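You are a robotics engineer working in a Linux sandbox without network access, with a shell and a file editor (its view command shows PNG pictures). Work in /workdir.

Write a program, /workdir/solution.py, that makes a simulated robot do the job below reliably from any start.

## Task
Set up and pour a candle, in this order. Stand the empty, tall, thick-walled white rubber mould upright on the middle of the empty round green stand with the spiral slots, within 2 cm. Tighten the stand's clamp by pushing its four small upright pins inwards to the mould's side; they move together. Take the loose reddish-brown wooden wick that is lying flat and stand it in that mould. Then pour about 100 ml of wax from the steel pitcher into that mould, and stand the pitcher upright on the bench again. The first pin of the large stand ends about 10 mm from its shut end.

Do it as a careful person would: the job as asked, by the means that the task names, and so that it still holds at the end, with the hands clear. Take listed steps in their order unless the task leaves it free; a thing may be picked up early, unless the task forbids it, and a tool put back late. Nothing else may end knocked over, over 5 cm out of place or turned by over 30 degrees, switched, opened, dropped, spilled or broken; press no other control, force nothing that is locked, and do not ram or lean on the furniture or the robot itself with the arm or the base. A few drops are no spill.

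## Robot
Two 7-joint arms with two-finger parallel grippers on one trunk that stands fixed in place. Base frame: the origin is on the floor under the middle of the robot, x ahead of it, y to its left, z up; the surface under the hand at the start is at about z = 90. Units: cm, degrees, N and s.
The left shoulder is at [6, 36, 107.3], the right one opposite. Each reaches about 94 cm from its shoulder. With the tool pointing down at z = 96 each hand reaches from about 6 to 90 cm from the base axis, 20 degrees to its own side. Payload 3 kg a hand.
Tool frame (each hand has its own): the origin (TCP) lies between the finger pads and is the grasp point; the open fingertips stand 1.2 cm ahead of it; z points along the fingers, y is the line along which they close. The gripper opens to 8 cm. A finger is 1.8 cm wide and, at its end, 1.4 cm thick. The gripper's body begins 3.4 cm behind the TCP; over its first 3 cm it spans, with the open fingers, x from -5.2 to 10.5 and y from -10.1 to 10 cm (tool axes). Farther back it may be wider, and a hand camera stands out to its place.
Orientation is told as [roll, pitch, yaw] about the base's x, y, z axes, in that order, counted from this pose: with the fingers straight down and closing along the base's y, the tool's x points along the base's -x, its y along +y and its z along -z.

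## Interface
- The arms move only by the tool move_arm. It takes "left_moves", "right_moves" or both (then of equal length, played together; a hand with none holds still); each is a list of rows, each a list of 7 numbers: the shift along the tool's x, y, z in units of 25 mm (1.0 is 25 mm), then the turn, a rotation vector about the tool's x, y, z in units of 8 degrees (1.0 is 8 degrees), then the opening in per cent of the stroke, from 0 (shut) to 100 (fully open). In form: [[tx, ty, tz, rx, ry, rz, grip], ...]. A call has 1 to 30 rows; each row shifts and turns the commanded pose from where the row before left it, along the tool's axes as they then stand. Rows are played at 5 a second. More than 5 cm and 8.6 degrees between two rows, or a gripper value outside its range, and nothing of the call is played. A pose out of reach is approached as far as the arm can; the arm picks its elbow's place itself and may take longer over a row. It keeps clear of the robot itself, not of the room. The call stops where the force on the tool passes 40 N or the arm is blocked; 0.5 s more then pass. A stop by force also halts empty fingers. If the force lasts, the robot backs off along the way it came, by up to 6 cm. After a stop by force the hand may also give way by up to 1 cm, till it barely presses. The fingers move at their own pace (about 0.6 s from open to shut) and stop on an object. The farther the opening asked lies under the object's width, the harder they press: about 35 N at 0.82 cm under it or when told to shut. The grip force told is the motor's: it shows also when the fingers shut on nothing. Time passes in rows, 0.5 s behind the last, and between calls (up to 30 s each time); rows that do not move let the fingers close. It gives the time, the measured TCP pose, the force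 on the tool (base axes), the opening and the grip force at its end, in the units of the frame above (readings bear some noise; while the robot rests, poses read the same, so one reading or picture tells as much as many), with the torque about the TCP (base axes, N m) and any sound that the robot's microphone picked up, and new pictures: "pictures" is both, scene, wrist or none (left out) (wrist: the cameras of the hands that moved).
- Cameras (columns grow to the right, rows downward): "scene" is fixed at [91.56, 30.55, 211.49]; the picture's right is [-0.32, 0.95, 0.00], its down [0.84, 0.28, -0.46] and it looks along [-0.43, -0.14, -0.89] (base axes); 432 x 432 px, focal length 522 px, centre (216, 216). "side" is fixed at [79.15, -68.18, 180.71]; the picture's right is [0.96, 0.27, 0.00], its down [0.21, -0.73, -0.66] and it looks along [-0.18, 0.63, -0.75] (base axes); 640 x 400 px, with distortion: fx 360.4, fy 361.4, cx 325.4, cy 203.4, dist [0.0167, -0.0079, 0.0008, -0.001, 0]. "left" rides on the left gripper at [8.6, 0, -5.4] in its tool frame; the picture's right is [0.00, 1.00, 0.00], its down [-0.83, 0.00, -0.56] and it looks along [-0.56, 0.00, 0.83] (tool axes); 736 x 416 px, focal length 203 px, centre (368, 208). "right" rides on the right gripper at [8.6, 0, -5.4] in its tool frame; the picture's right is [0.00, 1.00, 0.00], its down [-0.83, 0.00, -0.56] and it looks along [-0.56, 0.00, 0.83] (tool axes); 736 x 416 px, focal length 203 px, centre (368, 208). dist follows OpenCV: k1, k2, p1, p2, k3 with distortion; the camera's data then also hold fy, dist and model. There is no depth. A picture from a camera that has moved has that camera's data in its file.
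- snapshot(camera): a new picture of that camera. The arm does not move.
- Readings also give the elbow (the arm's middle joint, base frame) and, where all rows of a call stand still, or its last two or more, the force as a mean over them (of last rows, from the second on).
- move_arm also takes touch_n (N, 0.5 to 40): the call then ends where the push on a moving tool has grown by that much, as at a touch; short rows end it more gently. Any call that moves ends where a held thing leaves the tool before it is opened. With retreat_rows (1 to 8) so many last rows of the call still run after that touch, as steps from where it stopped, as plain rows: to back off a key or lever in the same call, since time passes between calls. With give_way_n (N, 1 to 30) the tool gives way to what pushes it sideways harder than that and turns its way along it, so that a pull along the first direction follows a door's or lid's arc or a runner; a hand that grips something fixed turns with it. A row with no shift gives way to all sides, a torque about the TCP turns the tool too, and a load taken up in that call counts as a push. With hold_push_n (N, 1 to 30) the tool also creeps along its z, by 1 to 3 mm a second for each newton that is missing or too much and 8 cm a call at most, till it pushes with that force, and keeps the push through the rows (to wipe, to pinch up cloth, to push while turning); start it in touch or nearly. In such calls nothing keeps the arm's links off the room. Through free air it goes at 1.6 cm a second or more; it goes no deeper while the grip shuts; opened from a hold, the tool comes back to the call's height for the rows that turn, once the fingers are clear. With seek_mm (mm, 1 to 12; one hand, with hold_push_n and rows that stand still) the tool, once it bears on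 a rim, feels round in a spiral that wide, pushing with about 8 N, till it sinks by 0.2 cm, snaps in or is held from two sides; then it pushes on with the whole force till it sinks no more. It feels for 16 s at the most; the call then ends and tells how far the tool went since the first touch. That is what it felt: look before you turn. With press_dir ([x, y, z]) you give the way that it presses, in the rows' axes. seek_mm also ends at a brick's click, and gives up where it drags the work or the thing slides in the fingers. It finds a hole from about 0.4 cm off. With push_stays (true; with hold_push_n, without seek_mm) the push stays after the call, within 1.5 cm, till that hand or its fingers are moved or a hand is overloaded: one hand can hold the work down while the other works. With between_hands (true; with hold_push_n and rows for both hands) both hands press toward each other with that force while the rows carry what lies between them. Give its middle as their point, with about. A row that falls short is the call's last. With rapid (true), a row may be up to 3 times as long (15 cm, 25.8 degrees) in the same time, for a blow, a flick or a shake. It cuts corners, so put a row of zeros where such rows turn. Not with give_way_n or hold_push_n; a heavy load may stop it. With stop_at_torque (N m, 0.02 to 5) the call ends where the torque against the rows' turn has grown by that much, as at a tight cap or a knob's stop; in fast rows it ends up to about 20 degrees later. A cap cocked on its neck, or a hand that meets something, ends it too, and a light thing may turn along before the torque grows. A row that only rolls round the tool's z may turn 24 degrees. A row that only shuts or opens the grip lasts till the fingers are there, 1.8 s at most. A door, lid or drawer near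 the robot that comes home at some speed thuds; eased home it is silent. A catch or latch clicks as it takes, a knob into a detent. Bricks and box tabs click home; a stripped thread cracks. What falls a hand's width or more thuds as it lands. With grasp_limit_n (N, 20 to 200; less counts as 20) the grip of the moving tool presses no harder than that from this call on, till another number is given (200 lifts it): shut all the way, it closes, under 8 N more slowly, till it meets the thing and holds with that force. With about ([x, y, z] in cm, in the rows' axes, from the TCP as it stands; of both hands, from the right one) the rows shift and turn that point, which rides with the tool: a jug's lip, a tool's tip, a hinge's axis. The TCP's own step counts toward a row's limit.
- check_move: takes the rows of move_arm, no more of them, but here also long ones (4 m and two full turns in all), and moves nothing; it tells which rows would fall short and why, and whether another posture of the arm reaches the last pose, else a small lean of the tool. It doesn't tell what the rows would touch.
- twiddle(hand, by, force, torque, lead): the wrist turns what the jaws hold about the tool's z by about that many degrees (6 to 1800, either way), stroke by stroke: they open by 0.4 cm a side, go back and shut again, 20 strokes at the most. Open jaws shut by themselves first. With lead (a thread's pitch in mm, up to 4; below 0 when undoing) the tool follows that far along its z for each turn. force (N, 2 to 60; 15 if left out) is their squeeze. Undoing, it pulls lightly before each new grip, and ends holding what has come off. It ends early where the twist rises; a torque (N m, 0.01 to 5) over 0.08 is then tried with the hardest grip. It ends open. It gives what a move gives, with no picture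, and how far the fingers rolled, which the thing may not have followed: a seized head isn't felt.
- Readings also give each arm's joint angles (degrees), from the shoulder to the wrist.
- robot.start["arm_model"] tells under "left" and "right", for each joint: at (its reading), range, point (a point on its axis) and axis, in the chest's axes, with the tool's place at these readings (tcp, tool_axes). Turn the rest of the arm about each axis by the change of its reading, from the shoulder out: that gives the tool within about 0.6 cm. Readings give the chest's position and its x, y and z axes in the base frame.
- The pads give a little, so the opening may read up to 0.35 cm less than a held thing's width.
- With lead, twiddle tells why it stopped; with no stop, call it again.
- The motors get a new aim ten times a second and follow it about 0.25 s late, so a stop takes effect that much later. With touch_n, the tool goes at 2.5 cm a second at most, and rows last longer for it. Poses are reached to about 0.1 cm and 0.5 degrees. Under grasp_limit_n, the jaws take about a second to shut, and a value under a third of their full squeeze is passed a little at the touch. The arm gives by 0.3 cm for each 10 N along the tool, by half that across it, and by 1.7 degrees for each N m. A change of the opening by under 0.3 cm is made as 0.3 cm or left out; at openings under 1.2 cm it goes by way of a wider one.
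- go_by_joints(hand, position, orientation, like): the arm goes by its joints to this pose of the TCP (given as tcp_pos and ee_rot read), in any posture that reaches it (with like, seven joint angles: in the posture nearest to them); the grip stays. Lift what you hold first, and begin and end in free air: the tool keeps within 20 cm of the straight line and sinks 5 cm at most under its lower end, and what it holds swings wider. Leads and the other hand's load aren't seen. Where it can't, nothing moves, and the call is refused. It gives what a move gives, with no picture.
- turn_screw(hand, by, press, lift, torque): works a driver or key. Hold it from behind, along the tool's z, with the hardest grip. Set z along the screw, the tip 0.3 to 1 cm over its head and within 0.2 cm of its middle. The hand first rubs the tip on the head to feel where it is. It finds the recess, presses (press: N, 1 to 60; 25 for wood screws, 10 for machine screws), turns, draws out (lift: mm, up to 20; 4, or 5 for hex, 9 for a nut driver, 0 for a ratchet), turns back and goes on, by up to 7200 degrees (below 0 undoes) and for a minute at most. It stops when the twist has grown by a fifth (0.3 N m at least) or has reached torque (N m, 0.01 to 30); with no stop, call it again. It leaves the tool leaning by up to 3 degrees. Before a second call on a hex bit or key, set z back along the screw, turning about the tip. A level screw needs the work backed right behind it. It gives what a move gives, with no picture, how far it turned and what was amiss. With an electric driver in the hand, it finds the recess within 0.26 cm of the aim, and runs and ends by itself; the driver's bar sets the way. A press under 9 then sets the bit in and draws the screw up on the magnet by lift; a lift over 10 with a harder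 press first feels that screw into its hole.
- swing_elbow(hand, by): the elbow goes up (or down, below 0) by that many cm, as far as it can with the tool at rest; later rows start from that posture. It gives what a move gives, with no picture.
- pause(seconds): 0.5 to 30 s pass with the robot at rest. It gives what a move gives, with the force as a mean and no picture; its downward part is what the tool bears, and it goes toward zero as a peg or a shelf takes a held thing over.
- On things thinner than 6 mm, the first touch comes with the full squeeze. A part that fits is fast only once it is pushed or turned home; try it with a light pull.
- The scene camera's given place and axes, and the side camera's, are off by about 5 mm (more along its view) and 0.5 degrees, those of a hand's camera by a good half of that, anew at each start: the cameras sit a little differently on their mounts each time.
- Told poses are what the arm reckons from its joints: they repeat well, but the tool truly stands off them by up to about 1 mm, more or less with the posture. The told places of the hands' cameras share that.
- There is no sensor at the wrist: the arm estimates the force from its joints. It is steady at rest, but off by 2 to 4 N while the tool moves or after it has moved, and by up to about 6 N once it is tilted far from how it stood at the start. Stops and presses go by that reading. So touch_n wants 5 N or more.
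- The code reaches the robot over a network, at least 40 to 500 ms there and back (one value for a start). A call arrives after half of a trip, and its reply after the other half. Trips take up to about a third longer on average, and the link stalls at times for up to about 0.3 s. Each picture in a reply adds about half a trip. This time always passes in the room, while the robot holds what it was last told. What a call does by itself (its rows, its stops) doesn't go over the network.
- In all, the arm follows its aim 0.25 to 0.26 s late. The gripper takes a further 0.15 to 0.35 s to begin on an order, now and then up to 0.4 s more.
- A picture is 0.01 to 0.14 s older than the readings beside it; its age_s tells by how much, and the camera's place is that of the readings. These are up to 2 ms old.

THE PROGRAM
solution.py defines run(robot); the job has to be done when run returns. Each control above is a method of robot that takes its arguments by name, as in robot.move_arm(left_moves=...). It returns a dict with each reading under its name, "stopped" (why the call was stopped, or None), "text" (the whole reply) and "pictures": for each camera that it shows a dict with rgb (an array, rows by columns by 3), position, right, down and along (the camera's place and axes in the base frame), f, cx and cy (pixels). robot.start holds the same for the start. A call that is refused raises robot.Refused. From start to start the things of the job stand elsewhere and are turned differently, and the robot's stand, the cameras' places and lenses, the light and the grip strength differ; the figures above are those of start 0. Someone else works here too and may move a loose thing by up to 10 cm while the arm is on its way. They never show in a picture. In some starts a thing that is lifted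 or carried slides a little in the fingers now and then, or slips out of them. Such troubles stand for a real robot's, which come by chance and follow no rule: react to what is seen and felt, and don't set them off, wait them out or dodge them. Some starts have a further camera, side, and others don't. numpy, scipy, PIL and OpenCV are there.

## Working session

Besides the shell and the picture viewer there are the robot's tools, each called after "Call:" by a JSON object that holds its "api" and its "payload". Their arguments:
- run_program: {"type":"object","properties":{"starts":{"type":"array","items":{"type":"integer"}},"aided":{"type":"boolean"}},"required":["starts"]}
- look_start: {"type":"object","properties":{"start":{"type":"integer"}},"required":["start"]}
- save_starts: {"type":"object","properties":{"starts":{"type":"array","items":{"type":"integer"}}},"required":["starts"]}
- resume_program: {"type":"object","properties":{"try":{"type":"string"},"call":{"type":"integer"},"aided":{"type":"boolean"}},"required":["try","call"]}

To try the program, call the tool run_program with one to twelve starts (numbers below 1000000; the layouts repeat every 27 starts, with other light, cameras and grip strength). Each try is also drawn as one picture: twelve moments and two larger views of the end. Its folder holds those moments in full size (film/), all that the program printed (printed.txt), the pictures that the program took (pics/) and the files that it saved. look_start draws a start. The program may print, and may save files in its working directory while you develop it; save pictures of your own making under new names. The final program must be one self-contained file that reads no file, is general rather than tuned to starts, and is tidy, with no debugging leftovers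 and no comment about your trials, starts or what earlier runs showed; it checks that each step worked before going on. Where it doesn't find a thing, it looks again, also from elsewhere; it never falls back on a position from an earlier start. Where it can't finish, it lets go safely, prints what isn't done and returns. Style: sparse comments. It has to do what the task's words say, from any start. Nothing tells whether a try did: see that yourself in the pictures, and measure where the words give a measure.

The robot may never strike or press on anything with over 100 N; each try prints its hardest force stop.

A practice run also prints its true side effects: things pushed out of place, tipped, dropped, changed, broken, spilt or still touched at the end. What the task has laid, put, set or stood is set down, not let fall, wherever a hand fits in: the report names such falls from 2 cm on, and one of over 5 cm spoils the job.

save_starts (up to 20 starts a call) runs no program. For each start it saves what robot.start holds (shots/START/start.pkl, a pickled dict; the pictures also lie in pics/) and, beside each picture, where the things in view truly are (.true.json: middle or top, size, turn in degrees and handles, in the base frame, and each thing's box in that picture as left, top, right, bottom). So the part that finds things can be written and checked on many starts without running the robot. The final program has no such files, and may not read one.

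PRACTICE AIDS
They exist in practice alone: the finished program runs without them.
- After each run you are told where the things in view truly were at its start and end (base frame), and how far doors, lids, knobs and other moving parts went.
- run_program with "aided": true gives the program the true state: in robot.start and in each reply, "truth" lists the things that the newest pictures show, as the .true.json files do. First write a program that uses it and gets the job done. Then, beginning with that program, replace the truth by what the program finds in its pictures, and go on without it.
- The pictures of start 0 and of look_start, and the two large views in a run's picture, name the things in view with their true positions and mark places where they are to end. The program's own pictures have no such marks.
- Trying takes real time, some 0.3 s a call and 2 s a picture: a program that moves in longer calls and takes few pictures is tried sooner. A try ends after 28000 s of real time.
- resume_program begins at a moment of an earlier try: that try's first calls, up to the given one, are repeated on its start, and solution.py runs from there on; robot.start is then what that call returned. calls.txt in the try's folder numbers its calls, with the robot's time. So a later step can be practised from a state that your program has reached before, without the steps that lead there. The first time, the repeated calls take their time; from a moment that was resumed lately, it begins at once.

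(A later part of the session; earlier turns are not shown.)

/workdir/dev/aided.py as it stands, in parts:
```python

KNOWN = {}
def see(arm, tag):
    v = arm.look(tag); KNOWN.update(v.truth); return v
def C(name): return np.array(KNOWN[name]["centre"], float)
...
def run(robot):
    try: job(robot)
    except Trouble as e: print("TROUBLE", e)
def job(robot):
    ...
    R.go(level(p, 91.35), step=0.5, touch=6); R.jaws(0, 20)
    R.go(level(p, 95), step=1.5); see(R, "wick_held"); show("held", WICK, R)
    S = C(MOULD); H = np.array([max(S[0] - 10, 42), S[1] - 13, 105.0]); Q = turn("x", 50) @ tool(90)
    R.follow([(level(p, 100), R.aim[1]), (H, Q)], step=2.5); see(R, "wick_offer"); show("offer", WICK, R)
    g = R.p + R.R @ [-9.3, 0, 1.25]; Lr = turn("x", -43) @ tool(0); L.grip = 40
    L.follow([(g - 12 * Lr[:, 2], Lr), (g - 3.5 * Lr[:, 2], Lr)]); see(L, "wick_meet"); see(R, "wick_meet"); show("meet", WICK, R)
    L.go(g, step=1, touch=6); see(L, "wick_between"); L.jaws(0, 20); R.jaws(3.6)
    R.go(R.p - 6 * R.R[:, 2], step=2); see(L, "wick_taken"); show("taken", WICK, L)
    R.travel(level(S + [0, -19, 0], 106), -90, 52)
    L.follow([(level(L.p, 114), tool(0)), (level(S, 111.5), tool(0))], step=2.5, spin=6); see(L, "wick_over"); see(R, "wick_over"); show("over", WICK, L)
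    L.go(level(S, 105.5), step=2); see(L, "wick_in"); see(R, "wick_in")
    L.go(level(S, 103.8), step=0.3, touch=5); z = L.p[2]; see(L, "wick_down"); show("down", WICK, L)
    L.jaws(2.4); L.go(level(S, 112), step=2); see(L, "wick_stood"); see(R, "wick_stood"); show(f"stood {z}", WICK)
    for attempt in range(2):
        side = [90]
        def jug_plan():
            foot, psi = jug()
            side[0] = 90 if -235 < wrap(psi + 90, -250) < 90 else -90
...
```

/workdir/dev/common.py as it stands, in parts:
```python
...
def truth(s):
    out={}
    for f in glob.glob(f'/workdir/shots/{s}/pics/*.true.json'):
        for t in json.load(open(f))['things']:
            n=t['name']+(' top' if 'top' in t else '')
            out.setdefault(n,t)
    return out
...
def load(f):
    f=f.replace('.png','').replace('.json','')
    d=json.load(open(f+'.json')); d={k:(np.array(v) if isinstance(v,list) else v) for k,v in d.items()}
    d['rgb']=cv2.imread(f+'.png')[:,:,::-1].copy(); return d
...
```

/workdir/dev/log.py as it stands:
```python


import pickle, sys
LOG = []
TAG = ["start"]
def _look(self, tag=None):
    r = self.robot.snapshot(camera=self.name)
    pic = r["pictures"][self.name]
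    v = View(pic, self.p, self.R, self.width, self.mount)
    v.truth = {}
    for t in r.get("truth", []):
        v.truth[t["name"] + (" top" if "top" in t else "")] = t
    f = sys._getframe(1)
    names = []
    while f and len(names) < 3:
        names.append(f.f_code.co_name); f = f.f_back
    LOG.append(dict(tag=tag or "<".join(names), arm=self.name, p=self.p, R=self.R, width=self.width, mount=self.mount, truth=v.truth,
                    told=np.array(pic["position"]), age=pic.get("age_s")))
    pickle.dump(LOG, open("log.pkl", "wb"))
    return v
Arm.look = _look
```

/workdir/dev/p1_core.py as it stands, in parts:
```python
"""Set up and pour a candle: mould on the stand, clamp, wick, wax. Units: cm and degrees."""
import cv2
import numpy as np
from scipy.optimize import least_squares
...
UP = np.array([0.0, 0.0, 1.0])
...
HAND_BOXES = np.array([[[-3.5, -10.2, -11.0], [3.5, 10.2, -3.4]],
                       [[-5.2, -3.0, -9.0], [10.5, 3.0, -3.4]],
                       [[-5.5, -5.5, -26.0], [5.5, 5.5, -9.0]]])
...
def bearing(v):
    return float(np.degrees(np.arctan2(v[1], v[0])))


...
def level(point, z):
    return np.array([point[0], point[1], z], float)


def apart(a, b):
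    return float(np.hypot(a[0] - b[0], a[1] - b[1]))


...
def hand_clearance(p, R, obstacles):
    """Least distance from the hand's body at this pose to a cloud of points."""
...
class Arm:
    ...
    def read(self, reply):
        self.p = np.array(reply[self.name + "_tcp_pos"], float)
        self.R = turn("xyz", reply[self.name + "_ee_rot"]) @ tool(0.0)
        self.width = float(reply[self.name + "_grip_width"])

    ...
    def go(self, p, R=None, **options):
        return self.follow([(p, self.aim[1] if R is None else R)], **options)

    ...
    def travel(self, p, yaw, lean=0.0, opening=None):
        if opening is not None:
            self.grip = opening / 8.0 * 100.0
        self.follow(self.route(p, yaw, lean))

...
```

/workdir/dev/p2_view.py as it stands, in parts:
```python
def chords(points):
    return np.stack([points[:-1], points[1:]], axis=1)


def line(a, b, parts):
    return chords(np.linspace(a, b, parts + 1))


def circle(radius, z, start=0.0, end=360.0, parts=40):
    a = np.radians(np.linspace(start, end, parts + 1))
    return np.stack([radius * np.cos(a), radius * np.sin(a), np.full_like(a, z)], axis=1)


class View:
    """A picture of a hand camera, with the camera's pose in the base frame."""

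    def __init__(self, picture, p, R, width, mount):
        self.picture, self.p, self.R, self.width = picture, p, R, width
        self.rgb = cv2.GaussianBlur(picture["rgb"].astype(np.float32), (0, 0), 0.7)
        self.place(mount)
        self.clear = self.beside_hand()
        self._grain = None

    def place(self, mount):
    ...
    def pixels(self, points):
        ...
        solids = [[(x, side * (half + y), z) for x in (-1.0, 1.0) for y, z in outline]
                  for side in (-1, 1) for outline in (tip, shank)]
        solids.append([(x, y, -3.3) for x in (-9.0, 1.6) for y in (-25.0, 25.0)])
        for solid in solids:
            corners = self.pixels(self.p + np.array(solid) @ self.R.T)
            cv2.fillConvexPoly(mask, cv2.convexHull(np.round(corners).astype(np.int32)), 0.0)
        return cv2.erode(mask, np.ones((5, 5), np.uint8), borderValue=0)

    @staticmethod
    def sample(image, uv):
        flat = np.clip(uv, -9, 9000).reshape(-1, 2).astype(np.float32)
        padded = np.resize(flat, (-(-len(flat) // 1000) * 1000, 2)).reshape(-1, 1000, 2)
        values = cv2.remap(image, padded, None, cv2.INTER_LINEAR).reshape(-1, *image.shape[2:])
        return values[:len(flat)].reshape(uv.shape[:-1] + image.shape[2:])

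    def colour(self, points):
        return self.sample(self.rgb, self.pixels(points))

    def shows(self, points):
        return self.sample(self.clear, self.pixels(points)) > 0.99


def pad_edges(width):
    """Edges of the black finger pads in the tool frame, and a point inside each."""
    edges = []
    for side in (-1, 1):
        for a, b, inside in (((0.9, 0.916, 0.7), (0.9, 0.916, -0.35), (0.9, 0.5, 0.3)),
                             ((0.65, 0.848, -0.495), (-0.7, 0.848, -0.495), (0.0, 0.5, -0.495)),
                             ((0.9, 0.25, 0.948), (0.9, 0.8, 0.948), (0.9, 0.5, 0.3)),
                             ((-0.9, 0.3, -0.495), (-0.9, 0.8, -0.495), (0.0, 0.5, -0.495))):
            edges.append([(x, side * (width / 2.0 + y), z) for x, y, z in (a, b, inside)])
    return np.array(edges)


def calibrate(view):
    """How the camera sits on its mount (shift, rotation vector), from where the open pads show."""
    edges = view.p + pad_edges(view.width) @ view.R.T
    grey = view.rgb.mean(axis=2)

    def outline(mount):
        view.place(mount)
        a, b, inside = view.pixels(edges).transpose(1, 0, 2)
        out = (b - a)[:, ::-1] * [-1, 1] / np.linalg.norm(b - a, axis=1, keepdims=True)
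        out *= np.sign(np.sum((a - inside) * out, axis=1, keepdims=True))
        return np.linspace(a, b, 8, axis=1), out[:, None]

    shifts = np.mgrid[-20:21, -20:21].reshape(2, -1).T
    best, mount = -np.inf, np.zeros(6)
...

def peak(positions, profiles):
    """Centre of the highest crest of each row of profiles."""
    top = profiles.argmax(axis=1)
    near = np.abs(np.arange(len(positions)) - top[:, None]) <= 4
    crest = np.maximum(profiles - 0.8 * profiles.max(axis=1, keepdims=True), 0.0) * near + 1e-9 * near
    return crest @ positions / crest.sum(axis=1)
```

```bash
cd /workdir; cat >> dev/log.py <<'EOF'
import builtins
def note(*a):
    with open("dev.txt", "a") as f: builtins.print(*a, file=f)
ARMS = {}
_init, _follow = Arm.__init__, Arm.follow
def _i(self, robot, name): _init(self, robot, name); ARMS[name] = self
Arm.__init__ = _i
_G = np.concatenate([np.stack(np.meshgrid(*[np.linspace(a, b, 7) for a, b in zip(*box)]), -1).reshape(-1, 3) for box in list(HAND_BOXES)])
def _f(self, way, *a, **k):
    o = ARMS.get("left" if self.name == "right" else "right")
    if o is not None:
        cloud = o.p + _G @ o.R.T; p, R = self.aim; worst = 99
        for q, Q in way:
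            rv = Rotation.from_matrix(R.T @ Q).as_rotvec()
            for u in np.linspace(0, 1, 6): worst = min(worst, hand_clearance(p + (q - p) * u, R @ Rotation.from_rotvec(rv * u).as_matrix(), cloud))
            p, R = q, Q
        if worst < 3: note("NEAR other hand", round(worst, 1), self.name, np.round(way[-1][0], 1))
    return _follow(self, way, *a, **k)
Arm.follow = _f
EOF
python - <<'EOF'
s=open('dev/aided.py').read()
s=s.replace("KNOWN = {}\n","KNOWN = {}\nprint = note\n")
s=s.replace("    R.travel(level(S + [0, -19, 0], 106), -90, 52)\n","    R.go(R.p + [0, -12, 2])\n    R.travel(level(S + [0, -24, 0], 110), -90, 52)\n")
s=s.replace("step=2.5, spin=6); see(L, \"wick_over\")","step=2.5, spin=6); R.go(level(S + [0, -20, 0], 104)); see(L, \"wick_over\")")
s=s.replace('except Trouble as e: print("TROUBLE", e)','except Trouble as e: print("TROUBLE", e); builtins.print("TROUBLE", e)')
open('dev/aided.py','w').write(s)
EOF
cat dev/p1_core.py dev/p2_view.py dev/log.py dev/aided.py > solution.py; python -c "import solution"
```

```text
(no output)
```

Call:
{"api": "run_program", "payload": {"starts": [2,3], "aided": true}}

```text
start 2: the program ran to its end; ended at 153 s after 128 calls; force stops 0; side effects: none; picture: runs/015_start2/film.png
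truly, at the start (base frame, cm): spare candle mould middle [62.7, -13.6, 93.5], turned -176.0 degrees; large centring stand top [55.0, 10.0, 91.5], turned -95.0 degrees; spare wooden wick middle [45.0, 2.4, 90.4], turned 0.0 degrees; steel pouring pitcher middle [41.5, 30.2, 96.0], turned -21.0 degrees; bench casting area top [73.5, 10.0, 90.0], turned -90.0 degrees; third pin of the large stand middle [55.0, 15.6, 91.9], slid to -0.5 (shut -0.6, open 1.9); fourth pin of the large stand middle [49.4, 10.0, 91.9], slid to -0.5 (shut -0.6, open 1.9); large stand spiral plate middle [55.0, 9.9, 91.2], turned to -14.0 degrees (shut -14.0, open 51.0); large centring stand middle [55.0, 10.0, 90.4], turned -90.0 degrees; thank-you card middle [65.5, 37.5, 90.0], turned -96.0 degrees; small flat lid mould middle [72.3, 22.0, 90.5], turned -90.0 degrees; small candle middle [78.8, 29.7, 93.3], turned 10.0 degrees; flat pot lid middle [71.8, 10.5, 90.3], turned -90.0 degrees; vibrating plate middle [72.0, -46.0, 98.9], slid to 0.0 (shut -0.2, open 0.5); flat disc casting middle [75.2, -0.9, 91.2], turned -90.0 degrees; large flat lid mould middle [75.2, -0.9, 90.7], turned -90.0 degrees
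truly, at the end (base frame, cm): spare candle mould middle [55.1, 10.3, 95.0], turned -150.0 degrees; large centring stand top [55.0, 10.3, 91.5], turned -69.0 degrees; spare wooden wick middle [55.1, 10.3, 98.4], turned 0.0 degrees; steel pouring pitcher middle [44.2, 29.7, 96.0], turned 179.0 degrees; bench casting area top [73.5, 10.0, 90.0], turned -90.0 degrees; third pin of the large stand middle [55.1, 15.0, 91.9], slid to 0.44 (shut -0.6, open 1.9); fourth pin of the large stand middle [50.3, 10.4, 91.9], slid to 0.44 (shut -0.6, open 1.9); thank-you card middle [65.5, 37.5, 90.0], turned -96.0 degrees; large stand spiral plate middle [55.1, 10.3, 91.2], turned to 12.2 degrees (shut -14.0, open 51.0); large centring stand middle [55.0, 10.3, 90.4], turned -90.0 degrees; flat disc casting middle [75.2, -0.9, 91.2], turned -90.0 degrees; large flat lid mould middle [75.2, -0.9, 90.7], turned -90.0 degrees; small flat lid mould middle [72.3, 22.0, 90.5], turned -90.0 degrees; small candle wick middle [78.6, 29.6, 97.3], turned to 0.0 degrees (shut -85.0, open 68.0); ink pad middle [64.9, 50.5, 90.7], turned -90.0 degrees; small candle middle [78.8, 29.7, 93.3], turned 10.0 degrees
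truly, parts that move: third pin of the large stand slides from -6 (shut) to 19 (open) mm: -5 at the start, -5 to 4.4 on the way, 4.4 at the end; fourth pin of the large stand slides from -6 (shut) to 19 (open) mm: -5 at the start, -5 to 4.4 on the way, 4.4 at the end; large stand spiral plate turns from -14 (shut) to 51 (open) degrees: -14 at the start, -14 to 12.2 on the way, 12.2 at the end; vibrating plate slides from -2 (shut) to 5 (open) mm: 0 at the start, 0 to 0 on the way, 0 at the end; second pin of the large stand slides from -6 (shut) to 19 (open) mm: -5 at the start, -5 to 4.4 on the way, 4.4 at the end; vibrator switch turns from 0 (shut) to 50 (open) degrees: -0 at the start, -0 to -0 on the way, -0 at the end; first pin of the large stand slides from -6 (shut) to 19 (open) mm: -5 at the start, -5 to 4.4 on the way, 4.4 at the end; small candle wick turns from -85 (shut) to 68 (open) degrees: 0 at the start, 0 to 0 on the way, 0 at the end

start 3: the program ran to its end; ended at 112 s after 79 calls; force stops 0; side effects: pitcher is still touched; picture: runs/015_start3/film.png
truly, at the start (base frame, cm): spare candle mould middle [64.0, -17.0, 93.5], turned -90.0 degrees; large centring stand top [60.0, 5.0, 91.5], turned -95.0 degrees; spare wooden wick middle [50.0, -2.6, 90.4], turned 0.0 degrees; steel pouring pitcher middle [53.5, 22.8, 96.0], turned 111.0 degrees; bench casting area top [78.5, 5.0, 90.0], turned -90.0 degrees; fourth pin of the large stand middle [54.4, 5.0, 91.9], slid to -0.5 (shut -0.6, open 1.9); large stand spiral plate middle [60.0, 4.9, 91.2], turned to -14.0 degrees (shut -14.0, open 51.0); large centring stand middle [60.0, 5.0, 90.4], turned -90.0 degrees; thank-you card middle [70.5, 32.5, 90.0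], turned -96.0 degrees; small flat lid mould middle [77.3, 17.0, 90.5], turned -90.0 degrees; flat pot lid middle [76.8, 5.5, 90.3], turned -90.0 degrees; small candle middle [83.8, 24.7, 93.3], turned 10.0 degrees; ink pad middle [69.9, 45.5, 90.7], turned -90.0 degrees; knobbed disc casting middle [85.6, 8.2, 92.2], turned -66.0 degrees
truly, at the end (base frame, cm): spare candle mould middle [60.1, 5.3, 95.0], turned -65.0 degrees; large centring stand top [60.0, 5.3, 91.5], turned -70.0 degrees; first pin of the large stand middle [60.0, 0.6, 91.9], slid to 0.42 (shut -0.6, open 1.9); spare wooden wick middle [60.1, 5.3, 98.4], turned 0.0 degrees; steel pouring pitcher middle [75.9, 10.2, 99.0], turned 175.0 degrees; bench casting area top [78.5, 5.0, 90.0], turned -90.0 degrees; knobbed disc casting middle [85.6, 8.2, 92.2], turned -66.0 degrees; small finned lid mould middle [85.6, 8.2, 91.7], turned -66.0 degrees; flat pot lid middle [76.8, 5.5, 90.3], turned -90.0 degrees; small flat lid mould middle [77.3, 17.0, 90.5], turned -90.0 degrees; large candle middle [92.1, 14.6, 93.7], turned -75.0 degrees; large stand spiral plate middle [60.1, 5.3, 91.2], turned to 11.5 degrees (shut -14.0, open 51.0); second pin of the large stand middle [64.8, 5.3, 91.9], slid to 0.42 (shut -0.6, open 1.9); fourth pin of the large stand middle [55.3, 5.4, 91.9], slid to 0.42 (shut -0.6, open 1.9); large centring stand middle [60.0, 5.3, 90.4], turned -90.0 degrees; small candle middle [83.8, 24.7, 93.3], turned 10.0 degrees
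truly, parts that move: fourth pin of the large stand slides from -6 (shut) to 19 (open) mm: -5 at the start, -5 to 4.2 on the way, 4.2 at the end; large stand spiral plate turns from -14 (shut) to 51 (open) degrees: -14 at the start, -14 to 11.6 on the way, 11.5 at the end; first pin of the large stand slides from -6 (shut) to 19 (open) mm: -5 at the start, -5 to 4.2 on the way, 4.2 at the end; third pin of the large stand slides from -6 (shut) to 19 (open) mm: -5 at the start, -5 to 4.2 on the way, 4.2 at the end; second pin of the large stand slides from -6 (shut) to 19 (open) mm: -5 at the start, -5 to 4.2 on the way, 4.2 at the end; vibrator switch turns from 0 (shut) to 50 (open) degrees: -0 at the start, -0 to -0 on the way, -0 at the end; vibrating plate slides from -2 (shut) to 5 (open) mm: 0 at the start, 0 to 0 on the way, 0 at the end; small candle wick turns from -85 (shut) to 68 (open) degrees: 0 at the start, 0 to 0 on the way, 0 at the end
TROUBLE the left arm stopped short (out of reach)
```

```bash
cd /workdir; for d in runs/015*; do echo $d; tail -n +11 $d/dev.txt | cut -c1-250; done
```

```text
runs/015_start2
pins [0.44] [0.  0.3 0. ] [0.1 0.  4.6]
low [45.0, 2.4, 90.4] 0.0 93  in hand [-3.8  0.   2.5] w 3.39
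held [45.0, 2.4, 94.1] 0.0 93  in hand [-3.8  0.   1. ] w 1.34
offer [45.0, 0.5, 107.2] 0.0 44  in hand [-3.7  0.1  1. ] w 1.34
meet [45.0, 0.5, 107.3] 0.0 44  in hand [-3.8  0.1  0.9] w 1.34
taken [45.0, 0.5, 107.2] 0.0 43  in hand [ 0.1 -0.1  5.6] w 0.06
over [55.0, 10.3, 105.9] 0.0 0  in hand [ 0.1 -0.   5.6] w 0.06
down [55.1, 10.3, 98.5] 0.0 0  in hand [0.  0.  5.5] w 0.06
stood 104.05 [55.1, 10.3, 98.4] 0.0 0  
low [41.5, 30.2, 96.0] -21.0 0  in hand [-0.  -4.9  3.1] w 6.78
held [41.4, 30.3, 99.5] -22.0 1  in hand [-0.  -4.8  3. ] w 4.48
staged [71.5, 12.4, 99.7] 179.0 1  in hand [-0.1 -4.8  3.1] w 4.48
[(67, 93), (69, 117)]
poured [65.3, 11.5, 108.7] 178.0 68  in hand [-0.  -4.8  3.2] w 4.48
back [44.3, 29.6, 99.5] 179.0 1  in hand [-0.1 -4.8  3.1] w 4.48
set 99.16 [44.2, 29.7, 96.0] 179.0 0  
ml 120.7800000000072
runs/015_start3
meet [50.1, -4.6, 107.3] 0.0 43  in hand [-3.8 -0.   0.8] w 1.39
taken [50.1, -4.5, 107.2] 0.0 43  in hand [-0.1  0.   5.7] w 0.08
over [60.2, 5.3, 105.9] 0.0 0  in hand [-0.1 -0.1  5.6] w 0.06
down [60.1, 5.3, 98.4] 0.0 0  in hand [-0.   0.   5.6] w 0.06
stood 104.02 [60.1, 5.3, 98.4] 0.0 0  
low [53.5, 22.8, 96.0] 111.0 0  in hand [ 0.1 -4.9  3.1] w 6.8
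held [53.5, 22.7, 99.5] 112.0 1  in hand [-0.  -4.8  3. ] w 4.49
TROUBLE the left arm stopped short (out of reach)
```

```bash
cd /workdir; cat > dev/data.py <<'EOF'
import pickle,glob,json,numpy as np,cv2,os
def logs(run):
    L=pickle.load(open(run+'/log.pkl','rb')); idx={}
    fs=sorted(f for f in glob.glob(run+'/pics/*.json') if not f.endswith('.true.json') and ('left' in f or 'right' in f))
    metas=[(f,json.load(open(f))) for f in fs]; k=0; out=[]
    for e in L:
        for j in range(k,len(metas)):
            f,m=metas[j]
            if e['arm'] in os.path.basename(f) and np.allclose(m['position'],e['told'],atol=1e-3) and abs(m.get('age_s',0)-(e['age'] or 0))<1e-6:
                e['file']=f[:-5]+'.png'; e['meta']=m; k=j+1; out.append(e); break
    return out
def picture(e):
    d={k:(np.array(v) if isinstance(v,list) else v) for k,v in e['meta'].items()}
    d['rgb']=cv2.imread(e['file'])[:,:,::-1].copy(); return d
def sheet(ims,cols,out='view/a.png',scale=1,labels=None):
    o=[]
    for i,im in enumerate(ims):
        im=np.ascontiguousarray(np.clip(im,0,255).astype(np.uint8)[:,:,::-1])
        if scale!=1: im=cv2.resize(im,None,fx=scale,fy=scale,interpolation=cv2.INTER_CUBIC if scale>1 else cv2.INTER_AREA)
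        if labels: cv2.putText(im,str(labels[i]),(3,14),0,0.5,(0,0,255),1)
        o.append(im)
    H=max(i.shape[0] for i in o);W=max(i.shape[1] for i in o)
    o=[cv2.copyMakeBorder(i,0,H-i.shape[0],0,W-i.shape[1],0) for i in o]
    while len(o)%cols:o.append(np.zeros_like(o[0]))
    cv2.imwrite(out,np.vstack([np.hstack(o[i:i+cols]) for i in range(0,len(o),cols)]))
EOF
python - <<'EOF'
import sys; sys.path.insert(0,'dev')
from data import *
L=logs('runs/015_start2'); print(len(L),[e['tag'] for e in L][-32:])
S=[e for e in L if e['arm']=='right' and (e['tag'].startswith('pour') or e['tag'] in('end','tilted_back'))][-12:]
sheet([picture(e)['rgb'][0:230,250:490] for e in S],4,scale=1.6,labels=[e['tag'] for e in S])
EOF
```

```text
58 ['wick_down', 'wick_stood', 'wick_stood', 'jug_hover', 'jug_near', 'jug_low', 'jug_held', 'jug_staged', 'jug_staged', 'pour', 'pour 28', 'pour 31', 'pour 34', 'pour 37', 'pour 40', 'pour 43', 'pour 46', 'pour 49', 'pour 52', 'pour 55', 'pour 58', 'pour 61', 'pour 64', 'pour 67', 'pour 67', 'pour 69', 'pour 69', 'poured', 'tilted_back', 'jug_back', 'jug_set', 'end']
```

View /workdir/view/a.png

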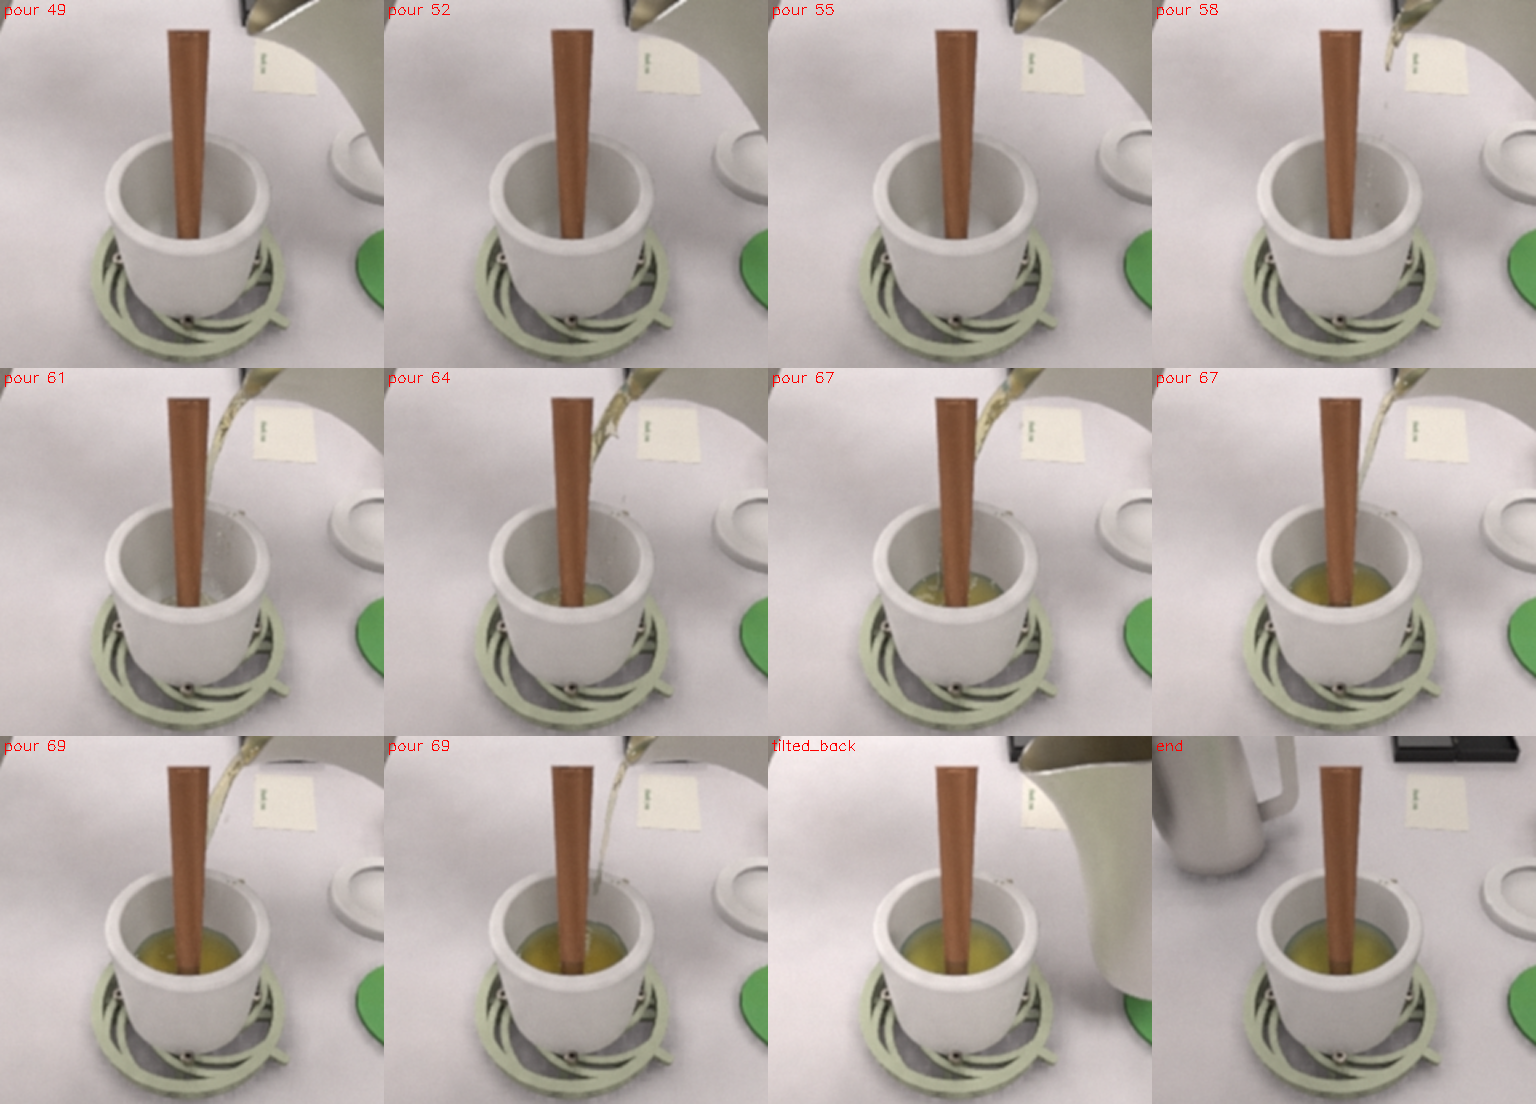

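```bash
cd /workdir; python - <<'EOF'
s=open('dev/p2_view.py').read()
s=s.replace('''    def shows(self, points):
        return self.sample(self.clear, self.pixels(points)) > 0.99
''','''    def shows(self, points):
        return self.sample(self.clear, self.pixels(points)) > 0.99

    def support(self, edges):
        """For each edge, how well the picture's own edges run along it (-1 to 1); NaN where hidden."""
        if self._grain is None:
            soft = cv2.GaussianBlur(self.rgb, (0, 0), 0.7)
            gx, gy = (cv2.Sobel(soft, cv2.CV_32F, *d, scale=0.125) for d in ((1, 0), (0, 1)))
            field = cv2.GaussianBlur(np.dstack([(gx * gx - gy * gy).mean(axis=2), (2 * gx * gy).mean(axis=2)]), (0, 0), 0.7)
            size = np.linalg.norm(field, axis=2, keepdims=True) + 1e-6
            self._grain = np.dstack([field / size * np.sqrt(size) / (np.sqrt(size) + 2.5), self.clear])
        uv = self.pixels(edges)
        dx, dy = np.moveaxis(uv[..., 1, :] - uv[..., 0, :], -1, 0)
        grain = self.sample(self._grain, uv.mean(axis=-2))
        along = (grain[..., 0] * (dy * dy - dx * dx) - grain[..., 1] * 2 * dx * dy) / (dx * dx + dy * dy + 1e-9)
        return np.where(grain[..., 2] > 0.99, along, np.nan)

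    def snap(self, edges, reach):
        """For each edge: the nearby pixel with the sharpest change across it, the normal, and the change."""
        a, b = self.pixels(edges).transpose(1, 0, 2)
        normal = (b - a)[:, ::-1] * [-1, 1] / (np.linalg.norm(b - a, axis=1, keepdims=True) + 1e-9)
        offsets = np.arange(-reach, reach + 0.01, 0.25)
        uv = np.linspace(a, b, 5, axis=1)[:, None] + (offsets[:, None] * normal[:, None])[:, :, None]
        half = 0.75 * normal[:, None, None]
        change = np.linalg.norm((self.sample(self.rgb, uv + half) - self.sample(self.rgb, uv - half)).mean(axis=2), axis=2)
        inner = (change.argmax(axis=1) > 0) & (change.argmax(axis=1) < len(offsets) - 1)
        seen = self.sample(self.clear, uv).min(axis=(1, 2)) > 0.99
        return (a + b) / 2.0 + normal * peak(offsets, change)[:, None], normal, change.max(axis=1) * inner * seen
''')
s+='''

def fit(outline, guess, views, slack=None, reaches=(3.0, 2.0, 1.5)):
    """Moves the edges outline(x, view) onto those in the pictures. slack: how far each of x may stray."""
    guess = np.array(guess, float)
    slack = np.full(len(guess), 3.0) if slack is None else np.array(slack, float)
    x = guess
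    for reach in reaches:
        marks = [view.snap(outline(x, view), reach) for view in views]

        def misfit(x):
            terms = [(x - guess) / slack]
            for view, (found, normal, change) in zip(views, marks):
                gap = np.sum((view.pixels(outline(x, view)).mean(axis=1) - found) * normal, axis=1)
                terms.append(np.arctan(gap / 0.7) * 2.0 * change / (change + 10.0))
            return np.concatenate(terms)

        x = least_squares(misfit, x, x_scale=np.minimum(slack, 3.0), max_nfev=12).x
    return x


def agreement(views, edges_of):
    """Mean support of an outline in the pictures; hidden parts count as weak."""
    values = np.concatenate([view.support(edges_of(view)) for view in views], axis=-1)
    seen = np.isfinite(values).sum(axis=-1)
    return np.nansum(values, axis=-1) / np.maximum(seen, 0.6 * values.shape[-1])
'''
open('dev/p2_view.py','w').write(s)
EOF
cat > dev/env.py <<'EOF'
import sys,os,glob,time
sys.path.insert(0,'/workdir/dev')
from data import *
for _f in ('p1_core','p2_view','p3_find'):
    if os.path.exists(f'/workdir/dev/{_f}.py'): exec(compile(open(f'/workdir/dev/{_f}.py').read(),_f,'exec'))
MOULD, STAND, WICK, JUG = "spare candle mould", "large centring stand", "spare wooden wick", "steel pouring pitcher"
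def view(e):
    v=View(picture(e),e['p'],e['R'],e['width'],e['mount']); v.truth=e['truth']; v.tag=e['tag']; v.file=e['file']; return v
def runs(*pats): return [r for p in pats for r in sorted(glob.glob(f'/workdir/runs/{p}')) if os.path.exists(r+'/log.pkl')]
def T(e,n): 
    t=(e['truth'] if isinstance(e,dict) else e.truth).get(n); return None if t is None else np.array(t['centre'],float)
def ortho(v,c,z,half=9,res=0.04):
    g=np.arange(-half,half,res); X,Y=np.meshgrid(-g,-g,indexing='ij')
    return v.colour(np.stack([c[0]+X,c[1]+Y,np.full_like(X,z)],-1))
def draw(v,edges,col=(255,0,0),im=None,k=1):
    im=np.ascontiguousarray(v.picture['rgb'].copy()) if im is None else im
    for a,b in v.pixels(edges): cv2.line(im,tuple(np.round(((a+.5)*k-.5)*16).astype(int).tolist()),tuple(np.round(((b+.5)*k-.5)*16).astype(int).tolist()),col,1,cv2.LINE_AA,4)
    return im
def zoom(v,edge_sets,centre,half=110,k=3):
    im=cv2.resize(v.picture['rgb'],None,fx=k,fy=k,interpolation=cv2.INTER_CUBIC)
    for e,c in zip(edge_sets,((255,0,0),(0,0,255),(0,200,0))): im=draw(v,e,c,im,k)
    u,w=(v.pixels(np.array(centre,float))*k).astype(int); im=cv2.copyMakeBorder(im,2000,2000,2000,2000,0)
    u,w=np.clip([u,w],-1000,3000)
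    return im[2000+w-half*k:2000+w+half*k,2000+u-half*k:2000+u+half*k]
EOF
cat > /tmp/t.py <<'EOF'
exec(open('/workdir/dev/env.py').read())
L=logs('runs/014_start1'); print([e['tag'] for e in L])
ims=[];lab=[]
for tag,z,k in (('survey',91.5,0),('mould_held',91.5,0),('pins_before',92.4,0),('pins_after',92.4,0),('mould_over',91.5,1),('mould_set',91.5,0)):
    e=[e for e in L if e['tag']==tag][k]; v=view(e); c=T(e,STAND)
    im=ortho(v,c,z).astype(np.uint8).copy()
    for r in (6.85,): 
        for a in np.radians(np.arange(0,360,10)): cv2.circle(im,(int(225+r*25*np.cos(a)),int(225+r*25*np.sin(a))),1,(255,0,0),-1)
    ims.append(im);lab.append(tag)
sheet(ims,3,labels=lab,scale=1.15)
EOF
python /tmp/t.py
```

```text
['start', 'start', 'survey', 'survey', 'mould_hover', 'mould_low', 'mould_held', 'mould_over', 'mould_over', 'mould_set', 'pins_before', 'pins_low', 'pins_pushed', 'pins_after', 'wick_hover', 'wick_low', 'wick_held', 'wick_offer', 'wick_meet', 'wick_meet', 'wick_between', 'wick_taken']
```

View /workdir/view/a.png

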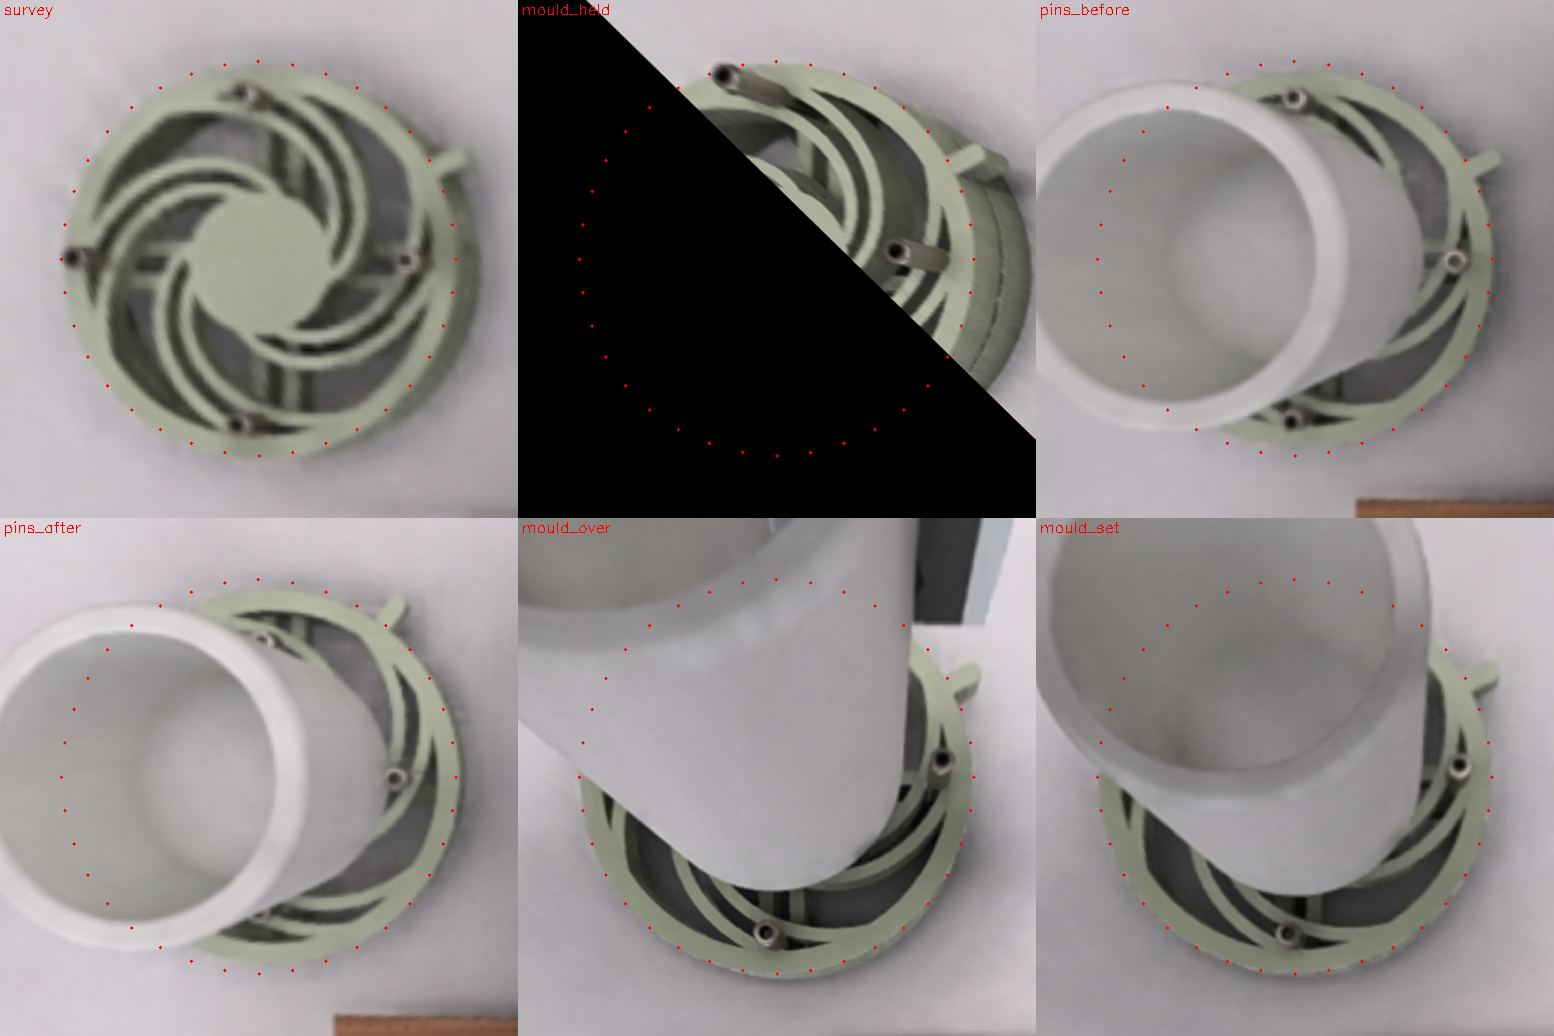

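```bash
cd /workdir; python - <<'EOF'
s=open('dev/p2_view.py').read()
a=s.index("        if self._grain is None:"); b=s.index("        uv = self.pixels(edges)\n        dx, dy")
s=s[:a]+s[b:]
s=s.replace("        self._grain = None\n","        self.grain = grain_of(self.rgb, 0.7)\n")
s=s.replace("grain = self.sample(self._grain, uv.mean(axis=-2))","grain = self.sample(self.grain, uv.mean(axis=-2))")
s=s.replace("return np.where(grain[..., 2] > 0.99, along, np.nan)","return np.where(self.sample(self.clear, uv.mean(axis=-2)) > 0.99, along, np.nan)")
s=s.replace('''class View:''','''def grain_of(image, blur):
    """Direction of the edges as a vector of twice their angle, as long as they are distinct."""
    soft = cv2.GaussianBlur(image, (0, 0), blur)
    gx, gy = (cv2.Sobel(soft, cv2.CV_32F, *d, scale=0.125) for d in ((1, 0), (0, 1)))
    field = cv2.GaussianBlur(np.dstack([(gx * gx - gy * gy).mean(axis=2), (2 * gx * gy).mean(axis=2)]), (0, 0), 0.7)
    change = np.sqrt(np.linalg.norm(field, axis=2, keepdims=True)) + 1e-3
    return field / (change * (change + 2.0))


class View:''')
s=s.replace('''    @staticmethod
    def sample(''','''    def without(self, solid):
        """The same view with what lies behind a convex solid counted as hidden."""
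        other = copy.copy(self)
        other.clear = self.clear.copy()
        corners = np.clip(np.round(self.pixels(solid)), -9000, 9000).astype(np.int32)
        cv2.fillConvexPoly(other.clear, cv2.convexHull(corners), 0.0)
        return other

    @staticmethod
    def sample(''')
s+='''

def plane(middle, half, z, cell):
    """A square grid of level points; rows run along y, columns along x."""
    steps = np.arange(-half, half, cell)
    x, y = np.meshgrid(middle[0] + steps, middle[1] + steps)
    return np.dstack([x, y, np.full_like(x, z)])


def find_rings(views, middle, half, z, radii, count):
    """The likeliest places for level concentric circles at the height z."""
    cell = 0.15
    grid = plane(middle, half, z, cell)
    size = int(max(radii) / cell) + 4
    y, x = np.mgrid[-size:size + 1, -size:size + 1] * cell
    band = sum(np.exp(-((np.hypot(x, y) - r) / cell) ** 2) for r in radii).astype(np.float32)
    band /= band.sum()
    twice = (2.0 * np.arctan2(y, x)).astype(np.float32)
    total, weight = 0.0, 0.0
    for view in views:
        seen = view.shows(grid).astype(np.float32)
        grain = grain_of(view.colour(grid), 0.9) * seen[..., None]
        total += cv2.filter2D(grain[..., 0], -1, band * np.cos(twice)) + cv2.filter2D(grain[..., 1], -1, band * np.sin(twice))
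        weight += cv2.filter2D(seen, -1, band)
    score = total / np.maximum(weight, 0.6 * len(views))
    places = []
    for _ in range(count):
        spot = grid[np.unravel_index(score.argmax(), score.shape)]
        places.append(spot)
        score[np.linalg.norm(grid - spot, axis=2) < 1.5] = -1.0
    return places
'''
open('dev/p2_view.py','w').write(s)
s=open('dev/p1_core.py').read().replace("import cv2\n","import copy\n\nimport cv2\n"); open('dev/p1_core.py','w').write(s)
EOF
cat > /tmp/t.py <<'EOF'
exec(open('/workdir/dev/env.py').read())
# offsets of the real edges from the nominal ones, by azimuth relative to the camera (0 = near side)
from collections import defaultdict
acc=defaultdict(list)
for r in runs('014*','015*'):
    for e in logs(r):
        if e['tag'] not in('survey','mould_hover','mould_set','pins_before','pins_after','wick_stood','pour 28','mould_over','mould_held'): continue
        v=view(e); m=T(e,MOULD); s=T(e,STAND)
        if m is None: continue
        m=m-UP*3.5; b=bearing(v.at-m)
        if np.linalg.norm(v.at-m)>42: continue
        items=[('in',m,3.55,7,v),('out',m,4.3,7,v),('bot',m,4.3,0,v)]
        if s is not None and apart(s,v.at)<25: items.append(('stand',level(s,90),6.85,1.5,v.without(m+np.r_[circle(4.5,0),circle(4.5,7)])))
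        for n,c,rad,z,w in items:
            bb=bearing(v.at-c)
            E=c+chords(circle(rad,z,bb-15,bb+345,36)); f,nn,ch=w.snap(E,3)
            mid=v.pixels(E).mean(1); E2=c+chords(circle(rad+.1,z,bb-15,bb+345,36)); sc=((v.pixels(E2).mean(1)-mid)*nn).sum(1)/.1
            off=((f-mid)*nn).sum(1)/sc; off[ch<2]=np.nan
            acc[(n,e['tag'],e['arm'])].append(np.c_[off,ch])
import warnings; warnings.simplefilter('ignore')
for k in sorted(acc):
    A=np.array(acc[k]).reshape(len(acc[k]),12,3,2).transpose(1,0,2,3).reshape(12,-1,2)
    print(f'{str(k):42}',' '.join(f'{o:5.2f}/{c:<2.0f}' for o,c in np.nanmedian(A,1)))
EOF
python /tmp/t.py
```

```text
('bot', 'mould_held', 'right')             -0.09/55 -0.09/29  0.03/23 -0.06/1  -0.07/0   0.07/0  -0.18/2  -0.01/1  -0.13/1   0.13/1  -0.02/34 -0.05/48
('bot', 'mould_hover', 'right')            -0.05/24 -0.09/13  0.06/11  0.25/0   0.13/3   0.33/0   0.16/3   0.13/2   0.07/5   0.16/1  -0.00/41 -0.02/29
('bot', 'mould_over', 'right')             -0.08/93 -0.05/80  0.04/81 -0.17/1   0.21/0  -0.03/0  -0.24/0   0.06/1    nan/1   0.11/0  -0.02/89 -0.08/122
('bot', 'mould_set', 'right')              -0.09/89 -0.08/61 -0.03/66  0.18/2   0.22/1   0.08/3   0.02/4  -0.26/3   0.20/0   0.20/0  -0.01/83 -0.08/115
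('bot', 'pins_after', 'right')             -0.07/33 -0.04/51  0.02/41  0.20/13  0.03/7  -0.25/7   0.26/6  -0.07/7  -0.16/10  0.11/0  -0.03/85 -0.01/40
('bot', 'pins_before', 'right')            -0.15/50 -0.03/45  0.02/56  0.08/0   0.12/8  -0.17/7   0.32/0   0.20/6  -0.06/8   0.13/5  -0.03/67 -0.05/49
('bot', 'pour 28', 'right')                -0.24/42 -0.08/42 -0.01/39  0.18/42  0.23/3   0.22/8   0.21/2   0.17/4   0.23/0   0.10/46 -0.07/74 -0.04/40
('bot', 'survey', 'right')                 -0.02/13  0.03/27  0.01/36 -0.22/23 -0.09/11  0.05/14  0.23/12  0.18/7  -0.01/8  -0.04/21  0.00/22 -0.01/14
('bot', 'wick_stood', 'left')              -0.03/65 -0.01/72  0.04/39  0.15/31 -0.03/4   0.13/9   0.19/8  -0.18/9  -0.34/0  -0.05/0   0.10/100  0.02/74
('bot', 'wick_stood', 'right')              0.26/51 -0.18/54 -0.01/43  0.05/55  0.13/0  -0.21/17 -0.44/0  -0.30/17  0.25/0   0.07/72 -0.07/87 -0.03/41
('in', 'mould_held', 'right')              -0.00/20   nan/0  -0.02/0   0.02/18 -0.05/0    nan/0  -0.11/0  -0.10/20 -0.00/0   0.02/0   0.04/20  0.04/26
('in', 'mould_hover', 'right')              0.07/15  0.08/9   0.01/12 -0.05/17 -0.10/19 -0.12/0  -0.14/29 -0.11/40 -0.06/27  0.02/24  0.05/24  0.04/32
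('in', 'mould_over', 'right')              -0.02/20   nan/0   0.01/0   0.03/9  -0.16/0    nan/0  -0.10/0  -0.12/17  0.01/5  -0.00/7  -0.02/15 -0.02/29
('in', 'mould_set', 'right')               -0.06/10 -0.07/11 -0.02/20 -0.03/33 -0.05/22   nan/0  -0.06/0  -0.07/31 -0.03/29  0.03/16  0.01/18 -0.00/25
('in', 'pins_after', 'right')               0.00/33 -0.00/66  0.01/72 -0.03/56 -0.06/46 -0.09/46 -0.10/46 -0.11/38 -0.12/41 -0.07/51 -0.03/62  0.03/38
('in', 'pins_before', 'right')             -0.06/37 -0.06/66 -0.01/81  0.02/60  0.01/51  0.03/51  0.05/50  0.03/37 -0.02/41 -0.06/53 -0.08/64 -0.04/36
('in', 'pour 28', 'right')                 -0.06/82 -0.02/44 -0.01/52 -0.02/31 -0.03/27 -0.09/26  0.10/4  -0.09/47 -0.11/46 -0.09/55 -0.08/72 -0.06/53
('in', 'survey', 'right')                   0.11/19  0.05/48 -0.05/80 -0.06/65 -0.13/50 -0.17/50 -0.14/56 -0.12/54 -0.06/44 -0.02/41  0.02/58  0.10/28
('in', 'wick_stood', 'left')                0.05/29 -0.00/62 -0.03/73 -0.05/72 -0.09/63 -0.11/59 -0.11/62 -0.09/60 -0.05/57 -0.01/52  0.02/45  0.03/53
('in', 'wick_stood', 'right')              -0.07/106 -0.05/71 -0.05/76 -0.06/61 -0.03/58 -0.04/49  0.02/14  0.01/47  0.00/42 -0.02/43 -0.04/59 -0.05/79
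('out', 'mould_held', 'right')              0.10/0    nan/0  -0.08/0  -0.11/0  -0.11/0    nan/0    nan/0  -0.09/0  -0.17/0   0.07/0   0.03/12 -0.06/0 
('out', 'mould_hover', 'right')            -0.17/0  -0.18/0   0.04/60 -0.06/50 -0.11/32   nan/0  -0.17/0  -0.16/22 -0.16/41 -0.12/39 -0.03/10 -0.06/0 
('out', 'mould_over', 'right')             -0.12/0    nan/0  -0.06/0  -0.10/73 -0.20/0    nan/0  -0.21/0  -0.13/5  -0.09/0  -0.08/0  -0.00/11  0.00/0 
('out', 'mould_set', 'right')                nan/0    nan/0  -0.00/35 -0.07/28 -0.13/14   nan/0  -0.14/0  -0.10/35 -0.13/50 -0.11/50  0.00/17   nan/0 
('out', 'pins_after', 'right')             -0.00/30  0.01/31 -0.05/35 -0.14/17 -0.22/9  -0.27/12 -0.20/7  -0.16/13 -0.17/20 -0.15/26  0.01/67 -0.00/31
('out', 'pins_before', 'right')            -0.05/30 -0.02/32 -0.06/38 -0.13/24 -0.18/19 -0.16/11 -0.09/9  -0.03/14 -0.07/16 -0.09/25 -0.02/70 -0.05/29
('out', 'pour 28', 'right')                 0.07/22  0.06/22 -0.01/35 -0.14/28 -0.20/11 -0.32/0  -0.17/1  -0.17/28 -0.18/20 -0.14/16 -0.11/24 -0.01/25
('out', 'survey', 'right')                  0.07/28  0.02/33 -0.13/29 -0.28/18 -0.35/16 -0.38/17 -0.38/16 -0.42/14 -0.37/13 -0.13/14  0.04/32  0.05/18
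('out', 'wick_stood', 'left')               0.07/14  0.03/22  0.02/41 -0.16/23 -0.24/18 -0.28/7  -0.18/12 -0.27/16 -0.24/20 -0.12/30  0.07/81 -0.04/4 
('out', 'wick_stood', 'right')              0.06/25  0.04/28 -0.04/31 -0.21/21 -0.26/12 -0.22/11 -0.06/1  -0.04/42 -0.09/49 -0.06/27  0.00/18  0.05/20
('stand', 'mould_over', 'right')            0.00/17  0.05/20  0.01/21  0.03/16   nan/0    nan/0    nan/0    nan/0    nan/0  -0.05/10 -0.03/12  0.04/19
('stand', 'mould_set', 'right')            -0.01/14  0.02/10  0.01/13  0.04/12   nan/0    nan/0    nan/0    nan/0    nan/0  -0.01/8  -0.04/13  0.02/22
('stand', 'pins_after', 'right')           -0.05/52 -0.04/53 -0.05/15  0.07/12   nan/0    nan/0    nan/0    nan/0    nan/0  -0.08/10 -0.06/13 -0.04/34
('stand', 'pins_before', 'right')          -0.08/49 -0.10/49 -0.09/20  0.15/14   nan/0    nan/0    nan/0    nan/0    nan/0  -0.01/13 -0.08/14 -0.06/35
('stand', 'pour 28', 'right')              -0.08/40 -0.00/35  0.03/11  0.11/14   nan/0    nan/0    nan/0    nan/0  -0.14/0  -0.15/12 -0.16/12 -0.12/39
('stand', 'wick_stood', 'left')            -0.02/32 -0.07/21 -0.10/13  0.04/10   nan/0    nan/0    nan/0    nan/0    nan/0   0.14/12 -0.00/15  0.00/32
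('stand', 'wick_stood', 'right')           -0.09/57 -0.05/58 -0.07/22  0.10/7   0.14/0    nan/0    nan/0    nan/0  -0.09/0  -0.14/19 -0.08/21 -0.11/51
```

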